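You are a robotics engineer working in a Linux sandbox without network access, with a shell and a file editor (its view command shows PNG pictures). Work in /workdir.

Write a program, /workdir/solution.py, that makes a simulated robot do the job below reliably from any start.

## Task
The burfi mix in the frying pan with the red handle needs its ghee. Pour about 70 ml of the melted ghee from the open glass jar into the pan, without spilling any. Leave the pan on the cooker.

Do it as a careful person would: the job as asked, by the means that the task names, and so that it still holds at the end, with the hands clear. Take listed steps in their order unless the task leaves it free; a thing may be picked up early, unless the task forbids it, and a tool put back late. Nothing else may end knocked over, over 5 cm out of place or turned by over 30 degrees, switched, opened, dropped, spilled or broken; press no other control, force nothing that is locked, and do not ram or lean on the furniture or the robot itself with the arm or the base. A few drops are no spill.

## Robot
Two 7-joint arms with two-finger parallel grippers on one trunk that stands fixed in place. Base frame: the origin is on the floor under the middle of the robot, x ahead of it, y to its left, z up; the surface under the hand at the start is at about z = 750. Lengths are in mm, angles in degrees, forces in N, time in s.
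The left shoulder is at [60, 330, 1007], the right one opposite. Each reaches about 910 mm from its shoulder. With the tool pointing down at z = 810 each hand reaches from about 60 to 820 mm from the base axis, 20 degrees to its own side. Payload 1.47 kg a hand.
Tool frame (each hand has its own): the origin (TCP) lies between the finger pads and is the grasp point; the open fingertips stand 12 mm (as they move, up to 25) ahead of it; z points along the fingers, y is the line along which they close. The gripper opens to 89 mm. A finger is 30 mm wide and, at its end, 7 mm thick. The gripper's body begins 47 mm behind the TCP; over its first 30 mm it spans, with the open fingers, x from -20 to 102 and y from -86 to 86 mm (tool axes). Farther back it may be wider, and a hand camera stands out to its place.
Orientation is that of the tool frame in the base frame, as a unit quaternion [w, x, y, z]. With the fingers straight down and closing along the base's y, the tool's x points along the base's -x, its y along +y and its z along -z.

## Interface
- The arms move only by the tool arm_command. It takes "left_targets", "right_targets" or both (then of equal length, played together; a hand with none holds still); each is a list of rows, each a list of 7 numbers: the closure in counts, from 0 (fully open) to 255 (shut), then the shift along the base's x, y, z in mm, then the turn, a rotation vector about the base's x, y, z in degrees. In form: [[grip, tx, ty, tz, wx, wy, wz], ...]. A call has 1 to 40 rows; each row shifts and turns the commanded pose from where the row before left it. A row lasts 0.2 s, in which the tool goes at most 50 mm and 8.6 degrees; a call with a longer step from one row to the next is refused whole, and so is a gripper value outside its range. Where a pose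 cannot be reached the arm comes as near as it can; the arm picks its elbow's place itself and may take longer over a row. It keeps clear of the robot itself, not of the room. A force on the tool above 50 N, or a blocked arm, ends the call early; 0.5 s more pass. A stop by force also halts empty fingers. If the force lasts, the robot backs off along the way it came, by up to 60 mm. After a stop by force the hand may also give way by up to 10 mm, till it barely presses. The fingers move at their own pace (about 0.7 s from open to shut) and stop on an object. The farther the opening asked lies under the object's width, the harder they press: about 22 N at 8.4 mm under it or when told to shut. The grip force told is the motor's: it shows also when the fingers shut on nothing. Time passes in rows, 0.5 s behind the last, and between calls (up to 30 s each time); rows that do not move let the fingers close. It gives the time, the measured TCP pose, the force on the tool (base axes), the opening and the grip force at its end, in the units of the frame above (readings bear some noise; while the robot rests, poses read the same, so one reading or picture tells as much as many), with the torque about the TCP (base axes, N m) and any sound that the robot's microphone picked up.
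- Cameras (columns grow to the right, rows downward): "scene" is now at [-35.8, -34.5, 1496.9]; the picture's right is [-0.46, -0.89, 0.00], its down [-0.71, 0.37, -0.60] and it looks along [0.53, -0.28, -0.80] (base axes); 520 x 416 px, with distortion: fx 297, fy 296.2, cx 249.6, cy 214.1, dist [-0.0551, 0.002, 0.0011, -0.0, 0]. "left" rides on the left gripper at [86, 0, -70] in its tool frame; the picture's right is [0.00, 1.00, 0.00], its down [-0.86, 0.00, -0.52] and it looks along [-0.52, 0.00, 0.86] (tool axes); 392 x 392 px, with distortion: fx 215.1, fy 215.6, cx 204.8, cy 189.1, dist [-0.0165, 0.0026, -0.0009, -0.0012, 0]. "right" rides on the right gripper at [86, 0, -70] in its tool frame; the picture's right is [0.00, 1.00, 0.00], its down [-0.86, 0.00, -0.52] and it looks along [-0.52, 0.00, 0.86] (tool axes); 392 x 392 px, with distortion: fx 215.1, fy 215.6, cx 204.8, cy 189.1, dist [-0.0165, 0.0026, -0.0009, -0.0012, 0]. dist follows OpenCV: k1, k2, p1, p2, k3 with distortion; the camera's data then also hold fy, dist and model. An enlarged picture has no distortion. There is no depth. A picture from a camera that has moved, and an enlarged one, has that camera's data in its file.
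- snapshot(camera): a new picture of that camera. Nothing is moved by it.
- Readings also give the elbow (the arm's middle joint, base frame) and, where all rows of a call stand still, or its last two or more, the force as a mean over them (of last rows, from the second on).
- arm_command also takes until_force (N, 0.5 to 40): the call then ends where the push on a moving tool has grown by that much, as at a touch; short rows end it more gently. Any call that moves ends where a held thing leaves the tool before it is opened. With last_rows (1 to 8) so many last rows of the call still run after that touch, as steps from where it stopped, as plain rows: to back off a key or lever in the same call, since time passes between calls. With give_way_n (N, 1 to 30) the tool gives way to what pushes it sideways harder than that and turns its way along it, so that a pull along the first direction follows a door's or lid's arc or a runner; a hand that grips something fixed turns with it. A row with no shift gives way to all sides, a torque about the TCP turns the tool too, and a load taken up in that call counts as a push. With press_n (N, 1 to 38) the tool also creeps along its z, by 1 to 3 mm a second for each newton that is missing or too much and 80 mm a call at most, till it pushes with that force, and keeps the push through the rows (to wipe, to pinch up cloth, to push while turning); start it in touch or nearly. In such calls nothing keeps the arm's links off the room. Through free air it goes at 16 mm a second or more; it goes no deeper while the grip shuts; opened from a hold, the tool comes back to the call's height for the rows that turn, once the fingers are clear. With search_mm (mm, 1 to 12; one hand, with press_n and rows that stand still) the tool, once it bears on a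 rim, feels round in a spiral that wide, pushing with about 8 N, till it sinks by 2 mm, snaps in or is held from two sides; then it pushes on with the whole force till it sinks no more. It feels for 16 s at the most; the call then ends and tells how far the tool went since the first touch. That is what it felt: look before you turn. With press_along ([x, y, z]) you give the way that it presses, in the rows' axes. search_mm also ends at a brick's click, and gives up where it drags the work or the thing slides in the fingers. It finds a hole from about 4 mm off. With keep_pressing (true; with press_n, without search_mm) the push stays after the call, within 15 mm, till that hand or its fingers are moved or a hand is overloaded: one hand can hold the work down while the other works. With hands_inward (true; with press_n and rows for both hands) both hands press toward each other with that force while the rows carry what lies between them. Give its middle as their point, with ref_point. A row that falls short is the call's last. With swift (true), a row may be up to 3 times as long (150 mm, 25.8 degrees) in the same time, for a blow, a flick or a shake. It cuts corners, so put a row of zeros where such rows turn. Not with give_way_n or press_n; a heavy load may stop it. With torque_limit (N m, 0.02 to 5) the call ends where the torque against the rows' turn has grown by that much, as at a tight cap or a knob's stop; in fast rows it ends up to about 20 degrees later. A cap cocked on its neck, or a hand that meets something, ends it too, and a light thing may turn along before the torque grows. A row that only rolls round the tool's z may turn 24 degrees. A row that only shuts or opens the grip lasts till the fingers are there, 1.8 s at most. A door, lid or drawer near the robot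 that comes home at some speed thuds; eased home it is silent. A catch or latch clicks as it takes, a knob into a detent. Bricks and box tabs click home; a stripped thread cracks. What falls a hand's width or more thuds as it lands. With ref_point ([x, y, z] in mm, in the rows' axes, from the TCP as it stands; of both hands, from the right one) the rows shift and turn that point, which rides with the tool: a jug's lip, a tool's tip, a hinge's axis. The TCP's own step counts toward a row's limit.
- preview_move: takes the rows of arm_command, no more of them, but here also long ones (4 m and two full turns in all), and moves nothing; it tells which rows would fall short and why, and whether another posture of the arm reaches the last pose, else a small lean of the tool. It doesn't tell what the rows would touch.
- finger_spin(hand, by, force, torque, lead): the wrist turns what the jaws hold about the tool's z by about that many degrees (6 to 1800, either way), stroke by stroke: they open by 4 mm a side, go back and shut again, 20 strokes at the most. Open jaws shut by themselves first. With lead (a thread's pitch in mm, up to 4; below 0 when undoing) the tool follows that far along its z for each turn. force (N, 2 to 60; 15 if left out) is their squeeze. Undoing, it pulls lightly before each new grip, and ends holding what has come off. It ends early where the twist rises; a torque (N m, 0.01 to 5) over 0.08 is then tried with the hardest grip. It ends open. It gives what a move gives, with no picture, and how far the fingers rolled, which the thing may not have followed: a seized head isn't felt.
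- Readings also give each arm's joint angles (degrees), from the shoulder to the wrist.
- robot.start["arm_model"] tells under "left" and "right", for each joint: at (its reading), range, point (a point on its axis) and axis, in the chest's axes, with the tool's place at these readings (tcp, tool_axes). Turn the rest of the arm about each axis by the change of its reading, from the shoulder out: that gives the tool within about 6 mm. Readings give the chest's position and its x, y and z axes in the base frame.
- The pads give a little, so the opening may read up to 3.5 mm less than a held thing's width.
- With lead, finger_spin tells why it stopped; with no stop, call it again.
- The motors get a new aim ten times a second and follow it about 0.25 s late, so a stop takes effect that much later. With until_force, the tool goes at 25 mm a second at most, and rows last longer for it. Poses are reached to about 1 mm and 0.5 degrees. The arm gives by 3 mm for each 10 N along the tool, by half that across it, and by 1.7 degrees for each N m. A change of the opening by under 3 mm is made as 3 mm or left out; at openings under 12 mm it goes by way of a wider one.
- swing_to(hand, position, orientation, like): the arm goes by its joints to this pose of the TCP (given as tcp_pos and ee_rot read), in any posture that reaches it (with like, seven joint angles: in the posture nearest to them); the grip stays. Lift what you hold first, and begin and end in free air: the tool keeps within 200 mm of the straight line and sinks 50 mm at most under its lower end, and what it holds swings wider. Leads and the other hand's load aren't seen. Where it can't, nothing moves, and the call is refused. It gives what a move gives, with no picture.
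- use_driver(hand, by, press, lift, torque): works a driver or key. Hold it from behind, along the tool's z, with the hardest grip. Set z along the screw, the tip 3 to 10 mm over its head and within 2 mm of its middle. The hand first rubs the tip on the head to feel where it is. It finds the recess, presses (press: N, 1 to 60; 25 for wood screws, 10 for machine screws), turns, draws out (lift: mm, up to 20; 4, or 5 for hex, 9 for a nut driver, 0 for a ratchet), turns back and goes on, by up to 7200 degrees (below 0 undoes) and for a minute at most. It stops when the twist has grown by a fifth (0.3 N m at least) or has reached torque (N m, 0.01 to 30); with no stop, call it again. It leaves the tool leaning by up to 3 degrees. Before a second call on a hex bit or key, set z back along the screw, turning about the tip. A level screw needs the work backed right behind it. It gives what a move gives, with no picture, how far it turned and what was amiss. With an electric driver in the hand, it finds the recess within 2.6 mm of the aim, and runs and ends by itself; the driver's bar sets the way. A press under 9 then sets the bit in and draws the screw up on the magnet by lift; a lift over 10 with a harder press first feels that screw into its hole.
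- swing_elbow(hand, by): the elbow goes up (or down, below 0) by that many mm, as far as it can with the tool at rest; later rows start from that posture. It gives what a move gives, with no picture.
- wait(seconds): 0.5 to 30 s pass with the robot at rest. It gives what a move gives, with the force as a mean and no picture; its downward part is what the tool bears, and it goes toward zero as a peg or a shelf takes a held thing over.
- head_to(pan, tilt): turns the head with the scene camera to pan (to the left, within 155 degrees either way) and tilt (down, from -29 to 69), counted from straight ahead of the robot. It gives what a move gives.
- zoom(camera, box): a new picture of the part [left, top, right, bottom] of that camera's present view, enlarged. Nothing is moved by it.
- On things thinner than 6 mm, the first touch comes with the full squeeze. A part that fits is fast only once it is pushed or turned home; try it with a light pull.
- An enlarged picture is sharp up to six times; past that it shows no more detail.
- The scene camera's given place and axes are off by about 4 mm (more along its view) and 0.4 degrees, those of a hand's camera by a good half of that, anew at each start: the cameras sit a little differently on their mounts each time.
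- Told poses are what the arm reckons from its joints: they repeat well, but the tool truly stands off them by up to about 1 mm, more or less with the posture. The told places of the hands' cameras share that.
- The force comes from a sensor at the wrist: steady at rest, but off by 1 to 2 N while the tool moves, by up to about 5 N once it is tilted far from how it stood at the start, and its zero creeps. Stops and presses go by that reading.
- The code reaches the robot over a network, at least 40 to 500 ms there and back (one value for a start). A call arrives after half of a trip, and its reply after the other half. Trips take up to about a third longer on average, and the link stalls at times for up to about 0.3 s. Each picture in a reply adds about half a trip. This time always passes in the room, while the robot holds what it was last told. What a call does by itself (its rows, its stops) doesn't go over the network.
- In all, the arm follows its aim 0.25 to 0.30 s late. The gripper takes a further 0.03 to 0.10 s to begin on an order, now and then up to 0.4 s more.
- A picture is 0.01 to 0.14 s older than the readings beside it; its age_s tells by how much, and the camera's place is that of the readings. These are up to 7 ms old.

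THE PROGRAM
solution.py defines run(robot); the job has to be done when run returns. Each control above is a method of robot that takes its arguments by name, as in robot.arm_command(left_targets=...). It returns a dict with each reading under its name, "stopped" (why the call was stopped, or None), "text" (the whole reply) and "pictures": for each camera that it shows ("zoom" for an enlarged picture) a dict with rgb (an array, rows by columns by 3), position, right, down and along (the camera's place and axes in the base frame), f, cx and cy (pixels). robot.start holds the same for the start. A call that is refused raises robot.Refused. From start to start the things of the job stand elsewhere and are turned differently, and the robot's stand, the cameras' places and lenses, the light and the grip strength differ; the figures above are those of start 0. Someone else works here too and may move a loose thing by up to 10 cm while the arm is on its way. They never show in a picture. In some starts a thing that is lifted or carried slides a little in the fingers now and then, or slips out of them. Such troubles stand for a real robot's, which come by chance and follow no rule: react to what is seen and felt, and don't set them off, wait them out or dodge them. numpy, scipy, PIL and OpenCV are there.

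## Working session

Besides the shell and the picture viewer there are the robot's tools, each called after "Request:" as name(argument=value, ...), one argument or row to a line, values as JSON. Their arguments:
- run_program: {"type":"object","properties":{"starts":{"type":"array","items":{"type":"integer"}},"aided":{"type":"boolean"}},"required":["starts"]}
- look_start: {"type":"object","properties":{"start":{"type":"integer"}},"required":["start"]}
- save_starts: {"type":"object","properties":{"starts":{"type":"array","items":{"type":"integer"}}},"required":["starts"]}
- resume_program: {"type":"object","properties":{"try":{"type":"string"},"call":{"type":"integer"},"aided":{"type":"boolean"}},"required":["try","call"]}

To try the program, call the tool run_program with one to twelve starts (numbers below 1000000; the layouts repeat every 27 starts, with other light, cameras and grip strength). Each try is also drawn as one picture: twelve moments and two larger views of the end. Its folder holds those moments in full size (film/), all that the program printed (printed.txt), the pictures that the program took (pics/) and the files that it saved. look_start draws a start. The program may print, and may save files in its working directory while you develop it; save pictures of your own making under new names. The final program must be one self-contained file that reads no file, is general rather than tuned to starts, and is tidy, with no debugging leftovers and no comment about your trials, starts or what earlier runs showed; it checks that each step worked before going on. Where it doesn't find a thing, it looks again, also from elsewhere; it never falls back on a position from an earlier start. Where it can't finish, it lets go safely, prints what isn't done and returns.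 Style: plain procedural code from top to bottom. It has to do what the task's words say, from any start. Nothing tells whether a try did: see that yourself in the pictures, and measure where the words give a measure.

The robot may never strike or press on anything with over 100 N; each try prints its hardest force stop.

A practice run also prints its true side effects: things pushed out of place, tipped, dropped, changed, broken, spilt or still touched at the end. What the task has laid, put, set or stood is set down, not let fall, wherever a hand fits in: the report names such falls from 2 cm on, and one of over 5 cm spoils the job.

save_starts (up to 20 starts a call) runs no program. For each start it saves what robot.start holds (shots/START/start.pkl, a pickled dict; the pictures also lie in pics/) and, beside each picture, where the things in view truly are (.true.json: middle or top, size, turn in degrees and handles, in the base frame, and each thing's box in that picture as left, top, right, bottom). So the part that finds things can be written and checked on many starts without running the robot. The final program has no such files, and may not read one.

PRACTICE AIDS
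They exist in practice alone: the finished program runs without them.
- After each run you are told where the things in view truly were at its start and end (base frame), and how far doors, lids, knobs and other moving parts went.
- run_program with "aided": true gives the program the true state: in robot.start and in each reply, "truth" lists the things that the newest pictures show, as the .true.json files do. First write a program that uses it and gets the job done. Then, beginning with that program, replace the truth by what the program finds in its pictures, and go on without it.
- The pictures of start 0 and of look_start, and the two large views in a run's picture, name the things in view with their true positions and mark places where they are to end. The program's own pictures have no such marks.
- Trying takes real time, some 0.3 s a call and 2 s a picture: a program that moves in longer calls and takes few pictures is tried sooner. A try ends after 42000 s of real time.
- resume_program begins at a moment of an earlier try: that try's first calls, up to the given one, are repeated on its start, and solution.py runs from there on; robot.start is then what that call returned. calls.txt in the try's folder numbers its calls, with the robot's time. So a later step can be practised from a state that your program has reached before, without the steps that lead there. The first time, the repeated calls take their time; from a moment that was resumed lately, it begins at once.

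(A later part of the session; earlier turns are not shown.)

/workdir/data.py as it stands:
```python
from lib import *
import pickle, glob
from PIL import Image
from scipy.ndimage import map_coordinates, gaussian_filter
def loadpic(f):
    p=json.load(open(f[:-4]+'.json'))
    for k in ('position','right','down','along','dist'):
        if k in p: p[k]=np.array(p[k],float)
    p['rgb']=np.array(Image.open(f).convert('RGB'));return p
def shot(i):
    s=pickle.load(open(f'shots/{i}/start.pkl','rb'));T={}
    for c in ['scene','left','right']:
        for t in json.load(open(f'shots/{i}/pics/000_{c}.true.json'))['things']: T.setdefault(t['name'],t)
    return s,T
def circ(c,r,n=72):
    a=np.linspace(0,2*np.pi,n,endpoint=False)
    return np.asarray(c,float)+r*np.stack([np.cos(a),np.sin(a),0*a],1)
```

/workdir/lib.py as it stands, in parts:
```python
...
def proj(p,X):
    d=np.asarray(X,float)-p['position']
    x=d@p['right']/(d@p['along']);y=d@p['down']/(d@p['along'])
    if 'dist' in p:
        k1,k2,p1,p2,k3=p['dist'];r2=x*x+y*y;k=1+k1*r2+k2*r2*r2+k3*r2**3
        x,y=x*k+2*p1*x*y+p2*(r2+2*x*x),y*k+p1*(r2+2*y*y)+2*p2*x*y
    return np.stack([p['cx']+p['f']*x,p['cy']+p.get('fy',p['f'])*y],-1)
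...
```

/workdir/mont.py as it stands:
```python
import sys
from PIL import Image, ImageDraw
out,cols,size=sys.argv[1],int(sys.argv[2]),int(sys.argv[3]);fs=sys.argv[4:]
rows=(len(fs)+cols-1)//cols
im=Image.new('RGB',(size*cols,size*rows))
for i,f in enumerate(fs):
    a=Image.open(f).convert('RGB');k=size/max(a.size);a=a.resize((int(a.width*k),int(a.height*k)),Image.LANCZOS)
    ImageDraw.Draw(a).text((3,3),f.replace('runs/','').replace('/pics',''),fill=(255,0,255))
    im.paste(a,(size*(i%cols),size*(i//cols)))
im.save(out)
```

Request:
run_program(
  starts=[1],
  aided=true,
)

```text
start 1: the program ran to its end; ended at 149 s after 120 calls; force stops 0; side effects: ghee jar tipped; spilled 33 ml or g; spilled 33 ml, and the words allow no drop; something was spilt; picture: runs/006_start1/film.png
truly, at the start (base frame, mm): ghee jar middle [357.0, 80.0, 799.0], turned 87.0 degrees; frying pan middle [580.0, -208.0, 854.0], turned -108.0 degrees; ghee jar lid middle [320.0, 160.0, 757.0], turned 90.0 degrees; minus key middle [365.0, -75.0, 811.0], slid to -0.0 (shut 0.0, open 0.0); plus key middle [365.0, -98.0, 811.0], slid to -0.0 (shut 0.0, open 0.0); heat key middle [365.0, -302.0, 811.0], slid to -0.0 (shut 0.0, open 0.0); power key middle [365.0, -325.0, 811.0], slid to -0.0 (shut 0.0, open 0.0); wooden paddle middle [432.0, 263.0, 755.0], turned 90.0 degrees; mixer jar lid middle [328.0, 275.0, 769.0], turned 90.0 degrees; speed knob middle [334.0, 377.0, 800.0], turned to 0.0 degrees (shut 0.0, open 120.0); burfi portion middle [517.0, 299.0, 771.0]; induction cooker middle [532.0, -200.0, 781.0], turned 90.0 degrees; white plate middle [599.0, 105.0, 760.0], turned 90.0 degrees
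truly, at the end (base frame, mm): ghee jar middle [264.0, 115.0, 784.0], turned 36.0 degrees; frying pan middle [580.0, -208.0, 854.0], turned -108.0 degrees; white plate middle [599.0, 105.0, 760.0], turned 90.0 degrees; minus key middle [365.0, -75.0, 811.0], slid to -0.0 (shut 0.0, open 0.0); ghee jar lid middle [327.0, 185.0, 757.0], turned 98.0 degrees; plus key middle [365.0, -98.0, 811.0], slid to -0.0 (shut 0.0, open 0.0); burfi ball middle [759.0, 223.0, 769.0], turned -130.0 degrees; burfi ball middle [733.0, 261.0, 769.0], turned 160.0 degrees; wooden paddle middle [432.0, 263.0, 755.0], turned 90.0 degrees; burfi ball middle [803.0, 237.0, 769.0], turned -60.0 degrees; steel sweet tin middle [772.0, 260.0, 771.0], turned 90.0 degrees; mixer jar lid middle [328.0, 275.0, 769.0], turned 90.0 degrees; burfi ball middle [760.0, 298.0, 769.0], turned 90.0 degrees; burfi ball middle [804.0, 283.0, 769.0], turned 10.0 degrees; burfi portion middle [517.0, 299.0, 771.0]; wooden board middle [575.0, 325.0, 756.0], turned 93.0 degrees
truly, parts that move: minus key slides from 0 (shut) to 0 (open) mm: -0 at the start, -0 to -0 on the way, -0 at the end; plus key slides from 0 (shut) to 0 (open) mm: -0 at the start, -0 to -0 on the way, -0 at the end; heat key slides from 0 (shut) to 0 (open) mm: -0 at the start, -0 to -0 on the way, -0 at the end; power key slides from 0 (shut) to 0 (open) mm: -0 at the start, -0 to -0 on the way, -0 at the end; speed knob turns from 0 (shut) to 120 (open) degrees: 0 at the start, 0 to 0 on the way, 0 at the end
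]
tilt 79
    98.7 [-0.51, -0.18, -1.53]
    100.3 [-0.51, -0.14, -1.49]
    101.9 [-0.51, -0.14, -1.49]
103.0 None [548.9, -134.8, 928.3] [-0.064, 0.938, -0.253, -0.226] F [-0.5, 0.1, -1.1] None T [-0.04, -0.14, -0.02] open 67.1 27.5 q [21.4, 28.8, -10.5, 84.7, 22.8, 88.4, 36.4]
tilt 82
    105.4 [-0.62, 0.12, -1.45]
    107.0 [-0.62, 0.11, -1.42]
    108.7 [-0.63, 0.11, -1.41]
110.5 None [543.5, -132.3, 933.2] [-0.009, 0.965, -0.259, -0.043] F [0.0, 0.1, -2.1] None T [-0.02, -0.01, 0.0] open 67.1 27.5 q [32.0, 14.5, -12.4, 104.1, 7.4, 65.3, 46.6]
112.8 None [548.5, -135.6, 940.6] [0.055, 0.943, -0.252, 0.211] F [0.1, 0.3, -2.4] None T [-0.05, 0.01, -0.04] open 67.1 27.2 q [41.6, 4.2, -13.4, 121.9, -29.7, 44.1, 77.9]
115.0 None [566.8, -145.5, 926.7] [0.12, 0.857, -0.229, 0.446] F [1.0, 1.2, -2.3] None T [-0.1, 0.08, -0.2] open 67.1 28.0 q [47.6, 7.9, -13.8, 127.5, -77.0, 47.3, 122.1]
117.2 None [566.8, -145.8, 926.4] [0.121, 0.858, -0.229, 0.444] F [1.1, 1.1, -2.7] [1.23, 1.17, -2.63] T [-0.12, 0.04, -0.2] open 67.1 27.8 q [47.6, 7.9, -13.8, 127.5, -76.8, 47.3, 121.9]
122.8 None [355.3, 81.1, 972.9] [0.119, 0.856, -0.231, 0.448] F [1.2, 1.3, -2.6] None T [-0.12, 0.05, -0.21] open 67.1 27.7 q [72.6, 16.0, 3.9, 107.4, -53.6, 83.4, 126.7]
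125.4 None [354.2, 81.9, 943.6] [0.118, 0.857, -0.23, 0.445] F [1.2, 1.2, -2.5] None T [-0.11, 0.07, -0.22] open 67.1 27.6 q [20.4, 39.7, 71.2, 106.3, -77.7, 107.5, 139.2]
127.5 None [354.2, 81.9, 943.7] [0.118, 0.857, -0.23, 0.445] F [1.0, 1.2, -2.5] [1.13, 1.26, -2.52] T [-0.11, 0.06, -0.21] open 67.1 27.5 q [20.4, 39.6, 71.2, 106.3, -77.7, 107.5, 139.1]
143.7 None [354.3, 81.8, 943.2] [0.118, 0.857, -0.23, 0.445] F [1.1, 1.2, -2.6] None T [-0.12, 0.04, -0.21] open 67.1 27.9 q [20.4, 39.7, 71.1, 106.4, -77.7, 107.5, 139.2]
144.9 None [354.3, 81.8, 943.3] [0.118, 0.857, -0.23, 0.445] F [1.3, 1.2, -0.6] [1.2, 1.26, -0.88] T [-0.12, 0.05, -0.22] open 88.9 0.1 q [20.4, 39.7, 71.1, 106.3, -77.7, 107.5, 139.2]
147.1 None [354.3, 81.8, 943.2] [0.118, 0.857, -0.23, 0.445] F [1.1, 1.1, -0.6] [1.2, 1.25, -0.54] T [-0.12, 0.03, -0.2] open 88.9 0.0 q [20.4, 39.7, 71.1, 106.3, -77.7, 107.5, 139.2]
147.9 None [354.3, 81.8, 943.2] [0.118, 0.857, -0.23, 0.445] F [1.2, 1.3, -0.6] None T [-0.13, 0.03, -0.22] open 88.9 0.1 q [20.4, 39.7, 71.1, 106.3, -77.7, 107.5, 139.2]
148.8 None [354.3, 81.8, 943.2] [0.118, 0.857, -0.23, 0.445] F [1.1, 1.3, -0.5] None T [-0.13, 0.03, -0.21] open 88.9 0.0 q [20.4, 39.7, 71.1, 106.3, -77.7, 107.5, 139.2]
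```

```bash
cd /workdir; cat runs/006_start1/printed.txt; ls runs/006_start1/pics | grep zoom.png | tr '\n' ' '; tail -15 runs/006_start1/calls.txt
```

```text
3.0 None [330.2, 478.6, 1150.0] [0.0, 0.0, 1.0, 0.0] F [0.0, 0.1, 0.0] None T [-0.02, 0.0, 0.0] open 88.9 0.1 q [57.4, -56.8, -40.1, 110.7, -36.1, 113.9, -163.8]
8.6 None [349.4, -100.3, 1050.0] [0.087, 0.908, -0.244, 0.329] F [1.1, 1.0, -0.6] None T [-0.13, 0.07, -0.14] open 88.9 0.1 q [64.1, -25.5, -2.0, 135.1, -42.0, 76.6, 104.9]
11.1 None [290.9, 119.7, 873.3] [0.121, 0.855, -0.229, 0.449] F [1.2, 1.6, -0.8] None T [-0.17, 0.01, -0.26] open 88.9 0.1 q [77.0, 29.9, 7.7, 102.9, -52.5, 84.0, 138.6]
12.6 None [304.7, 109.4, 843.2] [0.12, 0.857, -0.23, 0.445] F [1.1, 1.3, -0.3] None T [-0.13, 0.07, -0.23] open 88.9 0.1 q [75.5, 31.5, 6.8, 105.4, -54.0, 79.7, 140.7]
14.3 None [353.9, 81.6, 801.8] [0.12, 0.857, -0.229, 0.445] F [1.2, 1.5, -0.7] None T [-0.17, 0.04, -0.26] open 88.9 0.1 q [71.3, 33.7, 3.8, 109.6, -58.9, 71.6, 142.8]
16.4 None [353.9, 81.5, 802.0] [0.12, 0.857, -0.23, 0.445] F [1.3, 1.4, -0.5] [1.31, 1.46, -0.49] T [-0.14, 0.07, -0.24] open 88.9 0.1 q [71.3, 33.7, 3.8, 109.6, -58.8, 71.6, 142.8]
17.7 None [353.9, 81.6, 802.0] [0.12, 0.857, -0.229, 0.445] F [1.4, 1.8, -0.7] [1.29, 1.53, -0.37] T [-0.2, 0.02, -0.25] open 67.1 27.5 q [71.3, 33.7, 3.8, 109.6, -58.9, 71.6, 142.9]
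19.6 None [354.2, 81.3, 817.4] [0.12, 0.858, -0.23, 0.444] F [1.3, 1.4, -3.2] None T [-0.15, 0.06, -0.24] open 67.1 28.5 q [71.2, 31.7, 4.0, 110.0, -58.3, 72.5, 141.5]
21.7 None [353.9, 81.8, 817.3] [0.12, 0.858, -0.23, 0.444] F [1.3, 1.3, -3.2] [1.31, 1.32, -3.22] T [-0.14, 0.05, -0.24] open 67.1 27.9 q [71.2, 31.8, 4.0, 110.0, -58.3, 72.5, 141.5]
24.2 None [354.2, 81.3, 952.8] [0.12, 0.856, -0.228, 0.448] F [1.4, 1.5, -3.2] None T [-0.17, 0.04, -0.27] open 67.1 27.9 q [71.1, 17.6, 5.5, 108.2, -54.2, 82.3, 128.6]
29.0 None [566.8, -145.3, 926.9] [0.117, 0.856, -0.231, 0.448] F [1.2, 1.2, -3.2] None T [-0.14, 0.03, -0.22] open 67.1 28.1 q [46.2, 7.8, -12.4, 127.8, -77.7, 47.3, 123.0]
33.0 None [661.2, 100.5, 940.2] [-0.527, -0.438, 0.628, -0.369] F [-0.1, 0.1, 0.0] None T [-0.04, 0.02, 0.04] open 88.9 0.0 q [-10.3, 61.3, 18.5, 57.4, 57.1, 97.0, -118.4]
35.2 None [565.9, -144.9, 927.1] [0.117, 0.856, -0.231, 0.448] F [1.1, 1.4, -3.2] [1.11, 1.3, -3.19] T [-0.14, 0.03, -0.22] open 67.1 27.5 q [46.3, 7.6, -12.4, 127.9, -77.7, 47.4, 123.0]
38.8 None [554.3, -137.7, 937.6] [0.076, 0.921, -0.247, 0.29] F [1.1, 0.7, -3.1] None T [-0.11, 0.09, -0.11] open 67.1 27.6 q [41.5, 4.1, -11.7, 124.7, -46.1, 41.9, 92.6]
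tilt 20
    41.2 [1.02, 0.68, -3.22]
    42.9 [1.03, 0.67, -3.18]
    44.5 [1.03, 0.66, -3.17]
47.1 None [545.8, -134.1, 939.5] [0.036, 0.958, -0.255, 0.125] F [0.5, 0.2, -2.6] None T [-0.02, 0.05, -0.02] open 67.1 28.0 q [36.6, 6.4, -10.7, 116.9, -14.9, 49.6, 64.9]
tilt 40
    49.5 [0.57, 0.22, -2.74]
    51.2 [0.56, 0.22, -2.77]
    52.8 [0.56, 0.21, -2.79]
55.1 None [545.0, -132.6, 936.1] [0.001, 0.966, -0.26, -0.001] F [0.2, 0.0, -2.2] None T [-0.01, 0.0, 0.01] open 67.1 28.1 q [31.5, 12.1, -10.0, 107.4, 2.4, 61.0, 50.6]
tilt 55
    57.5 [0.26, 0.15, -2.38]
    59.1 [0.25, 0.14, -2.36]
    60.7 [0.24, 0.12, -2.36]
62.2 None [544.3, -132.2, 933.4] [-0.018, 0.964, -0.258, -0.059] F [0.1, 0.0, -2.2] None T [-0.01, 0.0, 0.01] open 67.1 28.5 q [28.6, 15.3, -9.6, 102.8, 8.7, 66.9, 45.4]
tilt 62
    64.5 [0.03, -0.03, -2.16]
    66.2 [0.0, -0.04, -2.17]
    67.8 [-0.02, -0.06, -2.17]
68.9 None [544.5, -132.6, 931.0] [-0.023, 0.961, -0.258, -0.093] F [0.0, 0.2, -1.7] None T [-0.03, -0.04, 0.0] open 67.1 28.4 q [29.6, 17.9, -12.3, 99.5, 12.4, 71.1, 42.7]
tilt 66
    71.2 [-0.1, 0.14, -2.14]
    72.8 [-0.09, 0.16, -2.11]
    74.5 [-0.11, 0.16, -2.05]
75.8 None [545.2, -132.4, 928.9] [-0.035, 0.958, -0.256, -0.126] F [-0.3, 0.0, -2.2] None T [0.0, -0.08, 0.0] open 67.1 27.7 q [27.6, 20.3, -11.9, 96.4, 15.5, 74.8, 40.4]
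tilt 70
    78.3 [-0.26, -0.01, -2.04]
    80.0 [-0.27, -0.03, -2.03]
    81.6 [-0.25, -0.02, -1.99]
82.7 None [546.1, -133.2, 926.4] [-0.04, 0.954, -0.255, -0.152] F [-0.3, 0.2, -1.9] None T [-0.05, -0.08, 0.01] open 67.1 27.4 q [26.1, 22.6, -11.7, 93.5, 17.4, 78.1, 39.2]
tilt 73
    85.0 [-0.29, 0.24, -1.74]
    86.7 [-0.28, 0.22, -1.72]
    88.3 [-0.28, 0.23, -1.69]
89.4 None [547.0, -134.2, 924.7] [-0.048, 0.95, -0.254, -0.178] F [-0.4, 0.2, -1.6] None T [-0.04, -0.13, 0.0] open 67.1 28.1 q [24.5, 24.7, -11.3, 90.9, 19.4, 81.2, 37.8]
tilt 76
    91.9 [-0.5, -0.15, -1.71]
    93.5 [-0.48, -0.17, -1.73]
    95.2 [-0.49, -0.15, -1.69]
96.2 None [547.5, -134.2, 925.0] [-0.052, 0.945, -0.253, -0.199] F [-0.5, -0.2, -1.6] None T [0.01, -0.13, -0.02] open 67.1 28.5 q [23.3, 26.6, -11.0, 88.1, 20.6, 84.4, 37.2]
tilt 79
    98.7 [-0.51, -0.18, -1.53]
    100.3 [-0.51, -0.14, -1.49]
    101.9 [-0.51, -0.14, -1.49]
103.0 None [548.9, -134.8, 928.3] [-0.064, 0.938, -0.253, -0.226] F [-0.5, 0.1, -1.1] None T [-0.04, -0.14, -0.02] open 67.1 27.5 q [21.4, 28.8, -10.5, 84.7, 22.8, 88.4, 36.4]
tilt 82
    105.4 [-0.62, 0.12, -1.45]
    107.0 [-0.62, 0.11, -1.42]
    108.7 [-0.63, 0.11, -1.41]
110.5 None [543.5, -132.3, 933.2] [-0.009, 0.965, -0.259, -0.043] F [0.0, 0.1, -2.1] None T [-0.02, -0.01, 0.0] open 67.1 27.5 q [32.0, 14.5, -12.4, 104.1, 7.4, 65.3, 46.6]
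112.8 None [548.5, -135.6, 940.6] [0.055, 0.943, -0.252, 0.211] F [0.1, 0.3, -2.4] None T [-0.05, 0.01, -0.04] open 67.1 27.2 q [41.6, 4.2, -13.4, 121.9, -29.7, 44.1, 77.9]
115.0 None [566.8, -145.5, 926.7] [0.12, 0.857, -0.229, 0.446] F [1.0, 1.2, -2.3] None T [-0.1, 0.08, -0.2] open 67.1 28.0 q [47.6, 7.9, -13.8, 127.5, -77.0, 47.3, 122.1]
117.2 None [566.8, -145.8, 926.4] [0.121, 0.858, -0.229, 0.444] F [1.1, 1.1, -2.7] [1.23, 1.17, -2.63] T [-0.12, 0.04, -0.2] open 67.1 27.8 q [47.6, 7.9, -13.8, 127.5, -76.8, 47.3, 121.9]
122.8 None [355.3, 81.1, 972.9] [0.119, 0.856, -0.231, 0.448] F [1.2, 1.3, -2.6] None T [-0.12, 0.05, -0.21] open 67.1 27.7 q [72.6, 16.0, 3.9, 107.4, -53.6, 83.4, 126.7]
125.4 None [354.2, 81.9, 943.6] [0.118, 0.857, -0.23, 0.445] F [1.2, 1.2, -2.5] None T [-0.11, 0.07, -0.22] open 67.1 27.6 q [20.4, 39.7, 71.2, 106.3, -77.7, 107.5, 139.2]
127.5 None [354.2, 81.9, 943.7] [0.118, 0.857, -0.23, 0.445] F [1.0, 1.2, -2.5] [1.13, 1.26, -2.52] T [-0.11, 0.06, -0.21] open 67.1 27.5 q [20.4, 39.6, 71.2, 106.3, -77.7, 107.5, 139.1]
143.7 None [354.3, 81.8, 943.2] [0.118, 0.857, -0.23, 0.445] F [1.1, 1.2, -2.6] None T [-0.12, 0.04, -0.21] open 67.1 27.9 q [20.4, 39.7, 71.1, 106.4, -77.7, 107.5, 139.2]
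144.9 None [354.3, 81.8, 943.3] [0.118, 0.857, -0.23, 0.445] F [1.3, 1.2, -0.6] [1.2, 1.26, -0.88] T [-0.12, 0.05, -0.22] open 88.9 0.1 q [20.4, 39.7, 71.1, 106.3, -77.7, 107.5, 139.2]
147.1 None [354.3, 81.8, 943.2] [0.118, 0.857, -0.23, 0.445] F [1.1, 1.1, -0.6] [1.2, 1.25, -0.54] T [-0.12, 0.03, -0.2] open 88.9 0.0 q [20.4, 39.7, 71.1, 106.3, -77.7, 107.5, 139.2]
147.9 None [354.3, 81.8, 943.2] [0.118, 0.857, -0.23, 0.445] F [1.2, 1.3, -0.6] None T [-0.13, 0.03, -0.22] open 88.9 0.1 q [20.4, 39.7, 71.1, 106.3, -77.7, 107.5, 139.2]
148.8 None [354.3, 81.8, 943.2] [0.118, 0.857, -0.23, 0.445] F [1.1, 1.3, -0.5] None T [-0.13, 0.03, -0.21] open 88.9 0.0 q [20.4, 39.7, 71.1, 106.3, -77.7, 107.5, 139.2]
006_zoom.png 013_zoom.png 024_zoom.png 026_zoom.png 029_zoom.png 031_zoom.png 039_zoom.png 041_zoom.png 048_zoom.png 050_zoom.png 057_zoom.png 059_zoom.png 066_zoom.png 068_zoom.png 075_zoom.png 078_zoom.png 085_zoom.png 087_zoom.png 094_zoom.png 096_zoom.png 103_zoom.png 105_zoom.png 113_zoom.png 115_zoom.png 126_zoom.png 128_zoom.png 142_zoom.png 106 117.3 s snapshot
107 117.5 s zoom
108 117.7 s snapshot
109 117.9 s zoom
110 122.8 s arm_command
111 125.4 s arm_command
112 127.5 s wait
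113 136.2 s arm_command
114 143.7 s arm_command
115 144.9 s arm_command
116 147.1 s wait
117 147.9 s arm_command
118 148.8 s arm_command
119 148.9 s snapshot
120 149.1 s zoom
```

View /workdir/runs/006_start1/film.png

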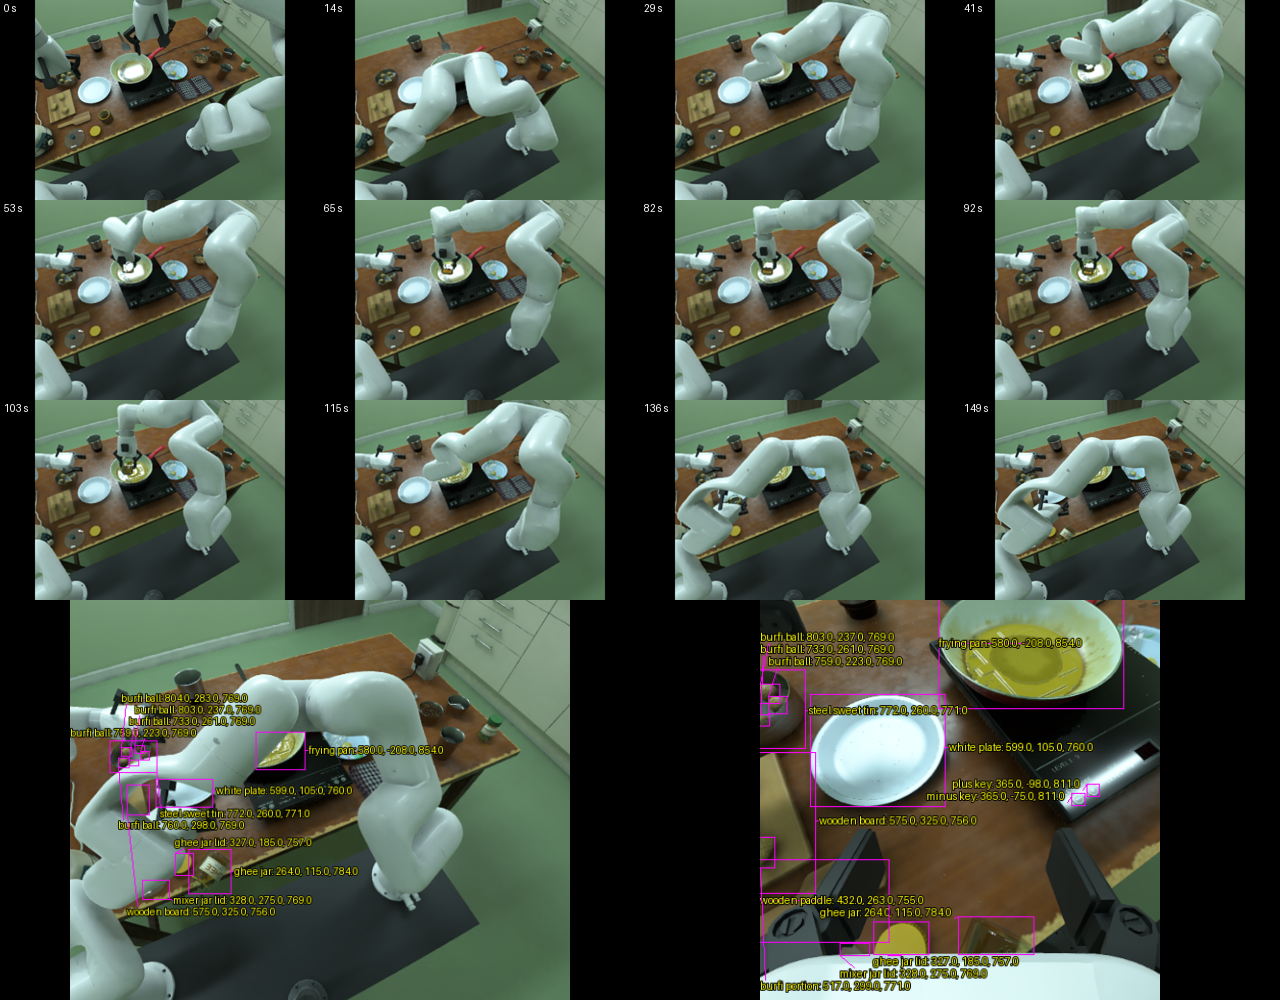

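```bash
cd /workdir; D=runs/006_start1/pics; python3 mont.py pics/a.png 4 392 $D/{006,013,024,029,039,048,057,066,075,085,094,103,113,126}_zoom.png; python3 mont.py pics/b.png 4 392 $D/{026,031,041,050,059,068,078,087,096,105,115,128}_zoom.png
```

```text
(no output)
```

View /workdir/pics/a.png

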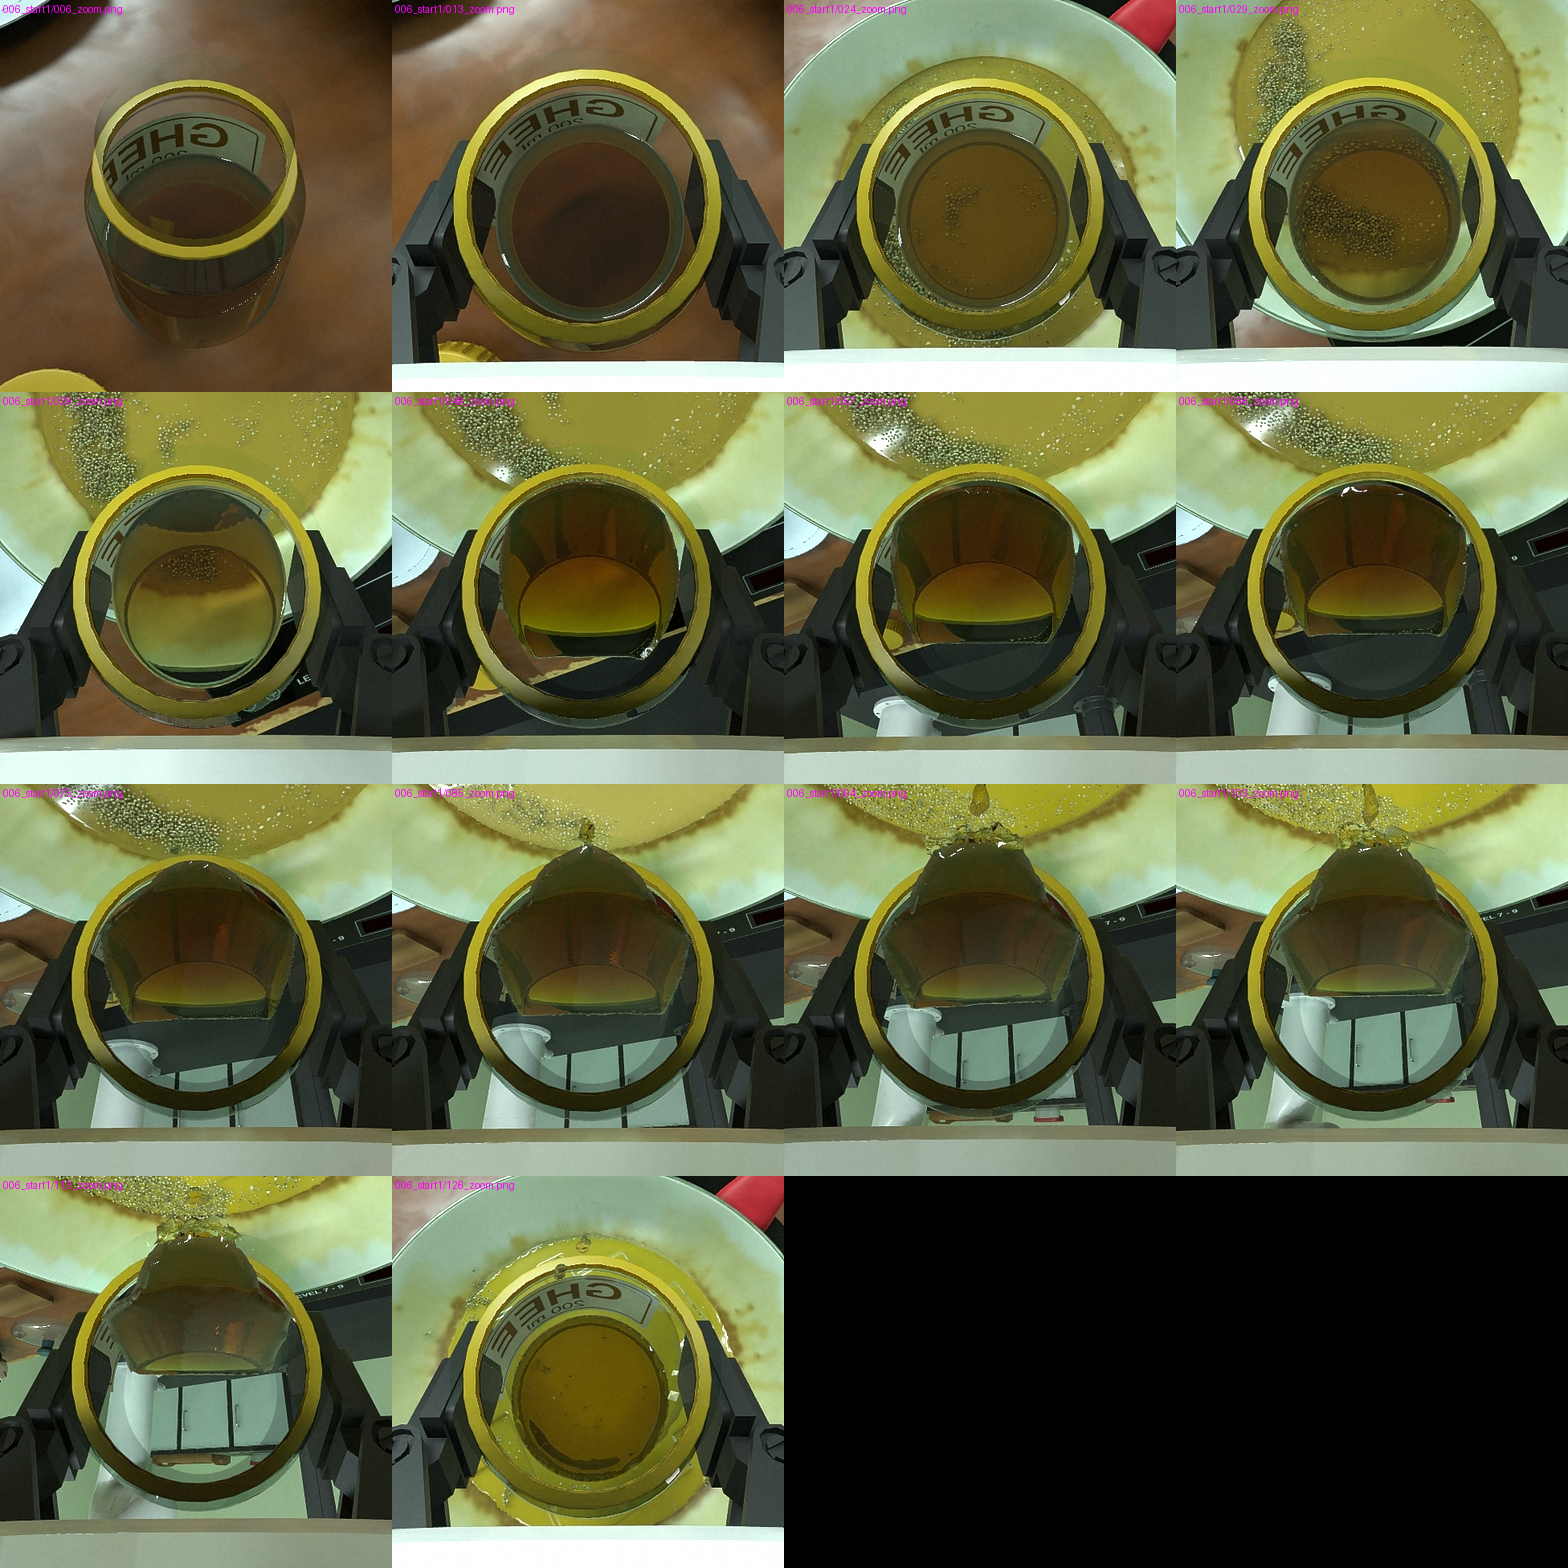

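View /workdir/pics/b.png

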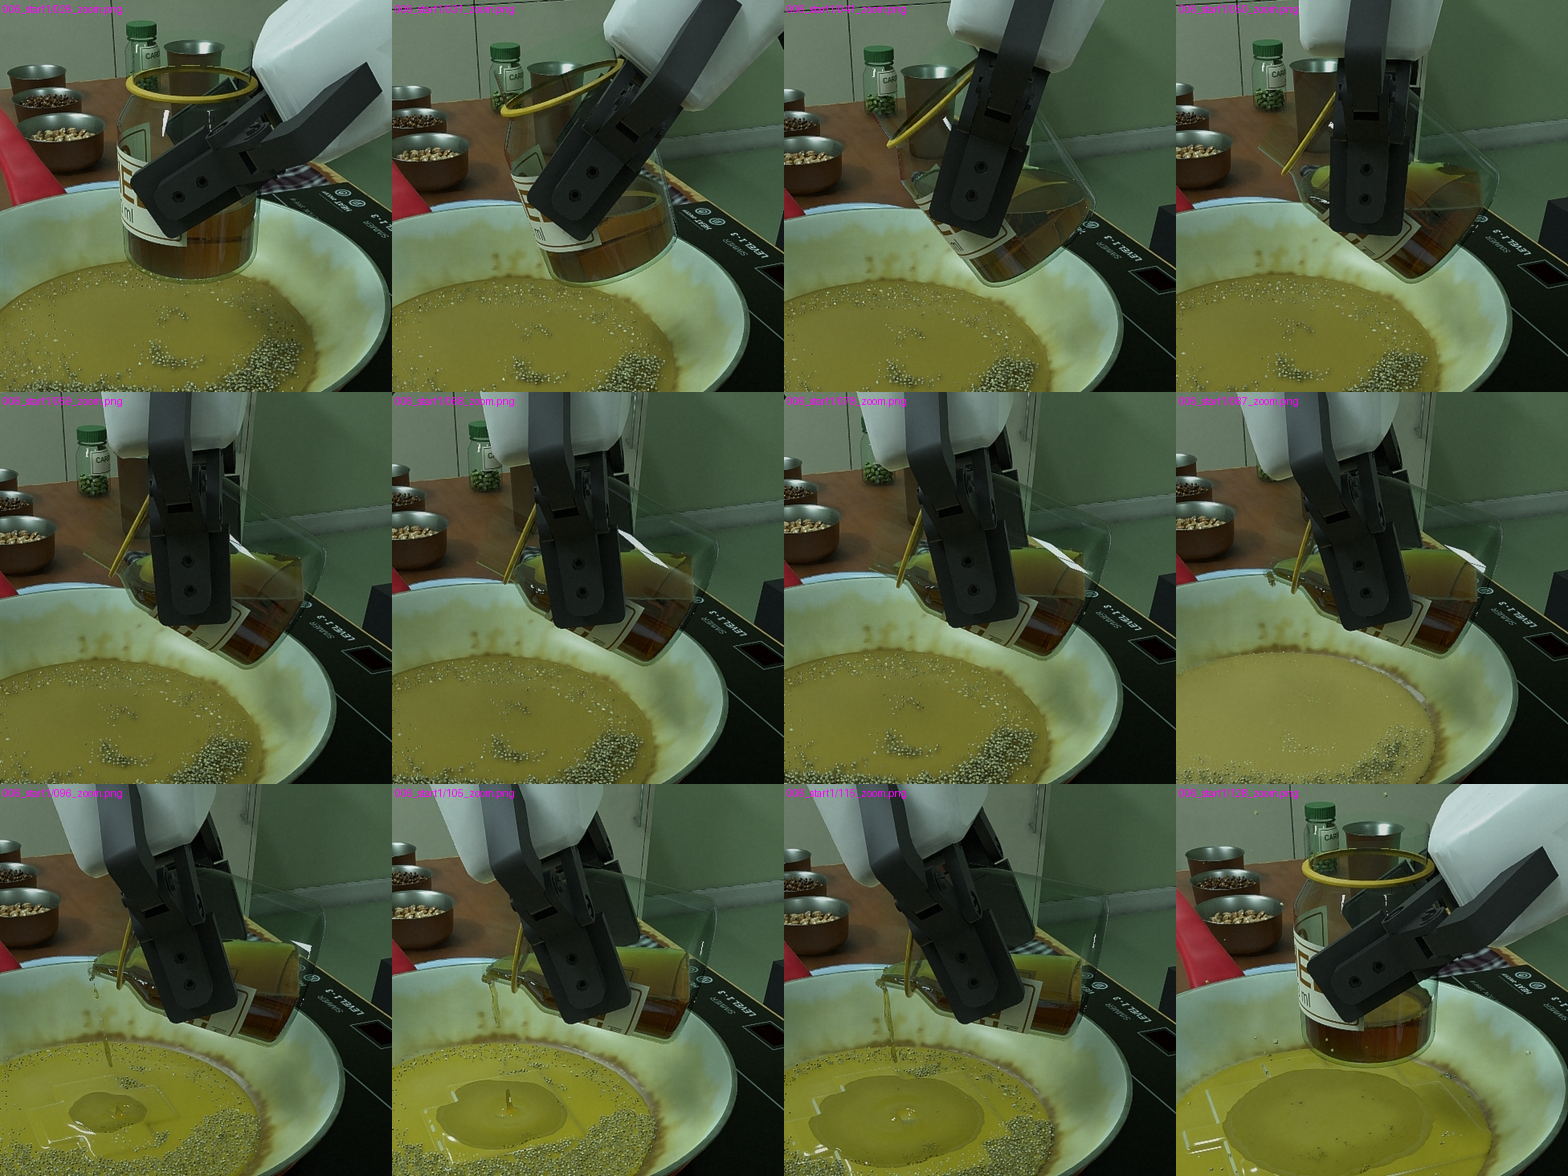

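```bash
cd /workdir; D=runs/006_start1/pics; python3 mont.py pics/a.png 2 784 $D/{013,024,126,128}_zoom.png; cat $D/{013,024,126}_zoom.json
```

```text
{"position": [346.3, 84.5, 911.2], "right": [-0.4998, -0.8661, 0.0019], "down": [-0.7934, 0.4569, -0.4023], "along": [0.3476, -0.2025, -0.9156], "f": 358.1, "cx": 203.4, "cy": 97.4, "age_s": 0.087}{"position": [557.4, -142.7, 1036.1], "right": [-0.4983, -0.867, -0.0068], "down": [-0.7906, 0.4577, -0.4068], "along": [0.3558, -0.1973, -0.9135], "f": 330.4, "cx": 203.5, "cy": 104.0, "age_s": 0.084}{"position": [559.1, -142.6, 1035.7], "right": [-0.4996, -0.8662, 0.0033], "down": [-0.7939, 0.4564, -0.402], "along": [0.3467, -0.2034, -0.9157], "f": 331.8, "cx": 202.7, "cy": 105.2, "age_s": 0.097}
```

View /workdir/pics/a.png

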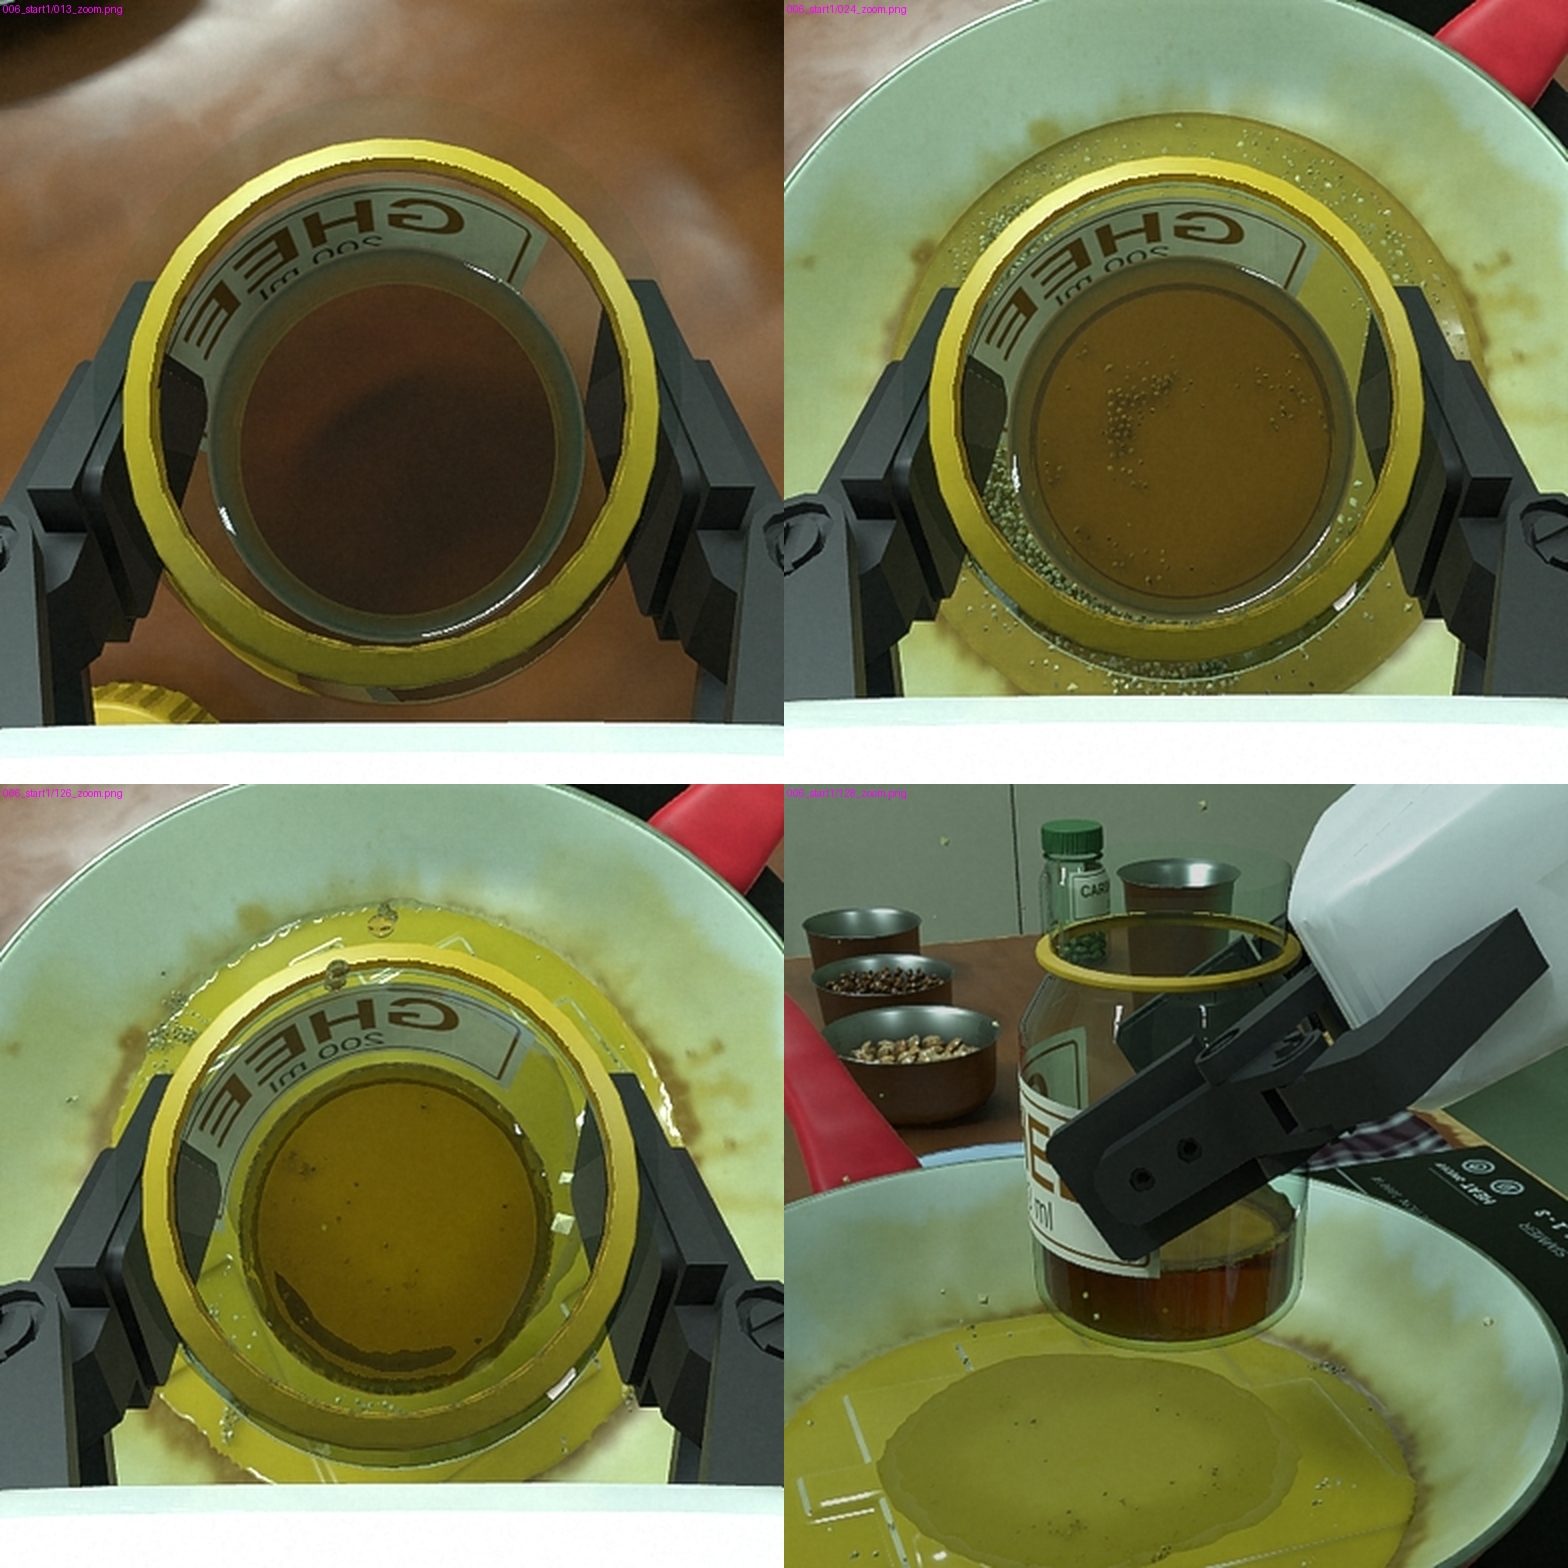

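```bash
cd /workdir; cat > fitring.py <<'E'
from data import *
from scipy.optimize import least_squares
from scipy.spatial import cKDTree
def rays(p,uv):
    return (((uv[:,0]-p['cx'])/p['f'])[:,None]*p['right']+((uv[:,1]-p['cy'])/p['f'])[:,None]*p['down']+p['along'])
fs=['runs/005_start9/pics/%s_zoom.png'%n for n in ('006','010','013','016')]
D=[]
for f in fs:
    p=loadpic(f);hsv=cv2.cvtColor(p['rgb'],cv2.COLOR_RGB2HSV)
    m=((hsv[...,0]>21)&(hsv[...,0]<36)&(hsv[...,1]>140)&(hsv[...,2]>55)).astype(np.uint8)
    n,l,st,_=cv2.connectedComponentsWithStats(m);m=(l==1+np.argmax(st[1:,4])).astype(np.uint8)
    e1=np.argwhere(m[:,1:]!=m[:,:-1])[:,::-1]+[.5,0];e2=np.argwhere(m[1:]!=m[:-1])[:,::-1]+[0,.5]
    d=rays(p,np.vstack([e1,e2]));d/=np.linalg.norm(d,axis=1)[:,None];D.append((p,d))
def res(x):
    out=[]
    for p,d in D:
        C=circ(x[:3],x[3],720)-p['position']-x[5]*p['right']-x[6]*p['down']-x[7]*p['along'];L=np.linalg.norm(C,axis=1)
        k,i=cKDTree(C/L[:,None]).query(d);out.append(k*L[i]-x[4])
    return np.r_[np.concatenate(out),x[5:]*.3]
r=least_squares(res,[433,68,835,28,1.5,0,0,0],loss='soft_l1',f_scale=.3,diff_step=None,x_scale=1);print(r.x,np.std(r.fun))
x=r.x
prof=[(0,31),(3,34),(10,34),(20,34),(30,34),(40,34),(50,34),(60,34),(70,34),(x[2]-750,x[3]),(98,27)]
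ims=[]
for p,d in D[2:]:
    p=dict(p);p['position']=p['position']+x[5]*p['right']+x[6]*p['down']+x[7]*p['along']
    im=cv2.resize((255*(p['rgb'][...,::-1]/255)**.7).astype(np.uint8),None,fx=3,fy=3,interpolation=cv2.INTER_CUBIC)
    for h,rr in prof:
        for q in proj(p,circ([x[0],x[1],750+h],rr,48)): cv2.circle(im,tuple(((q+.5)*3).astype(int)),1,(255,0,255),-1)
    ims.append(im[150:,250:1000])
cv2.imwrite('pics/a.png',np.hstack(ims))
E
python3 fitring.py
```

```text
[433.98  66.45 807.08   0.98   0.13   0.01  -0.16 199.57] 0.746508152120244
```

View /workdir/pics/a.png

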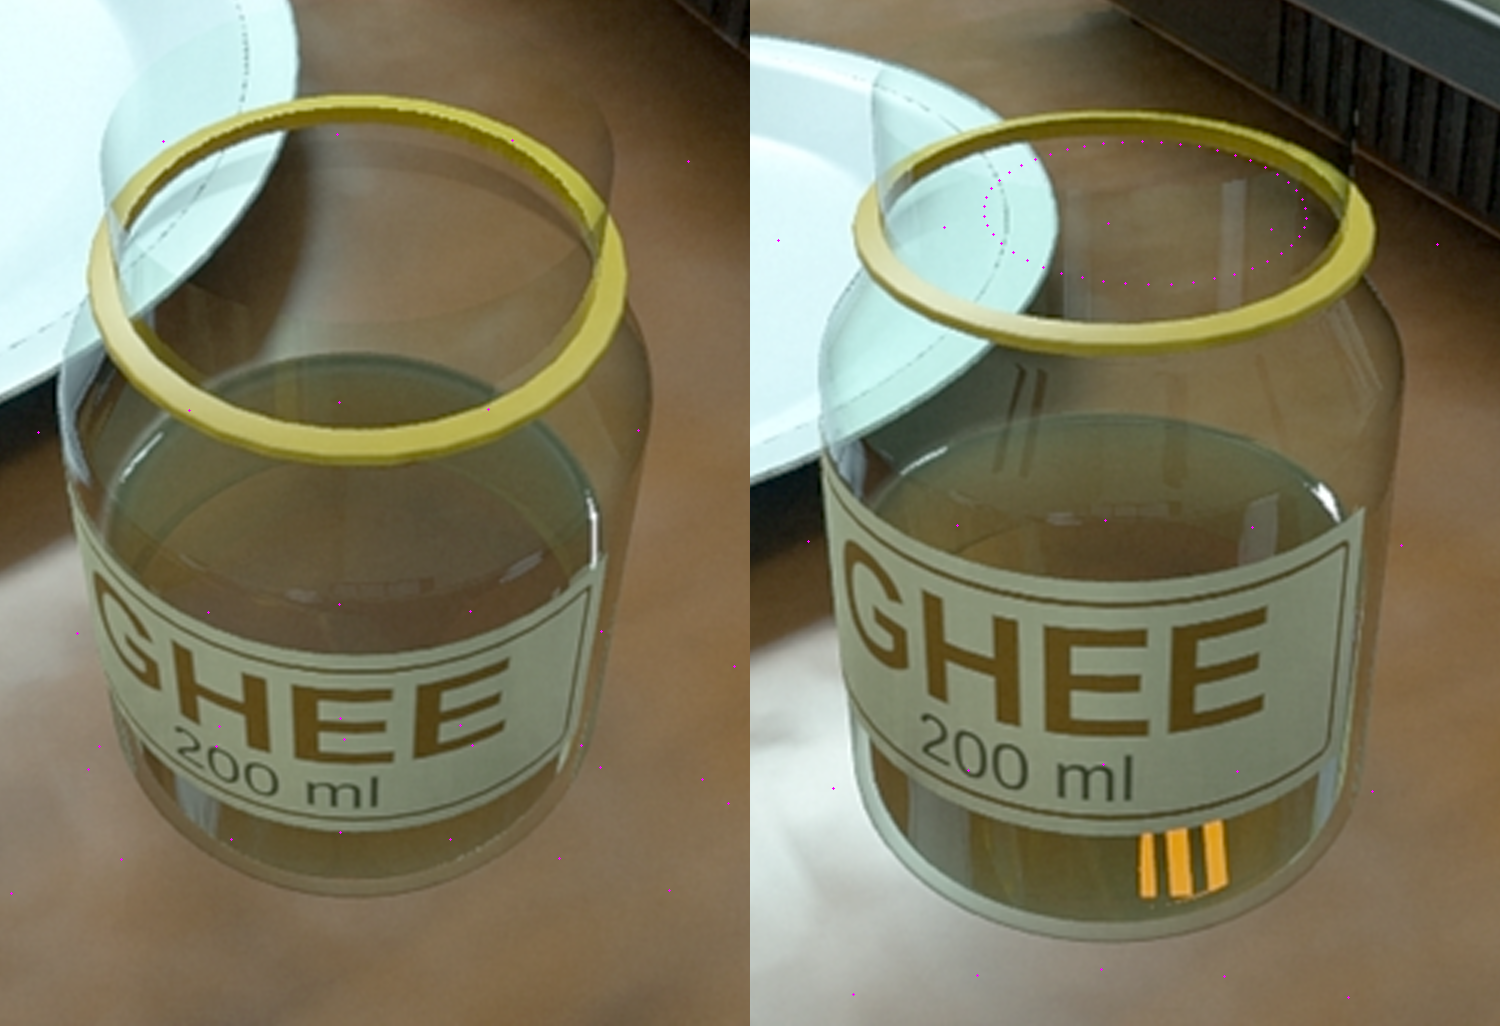

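```bash
cd /workdir; sed -i 's/out.append(k\*L\[i\]-x\[4\])/out.append((k-x[4]\/L[i])*200)/; s/x\[5:\]\*.3/x[5:]*[.3,.3,1]/' fitring.py; python3 fitring.py
```

```text
[450.68  91.52 832.02  27.41   1.78 -31.02  -4.76  -3.35] 1.4063983221027265
```

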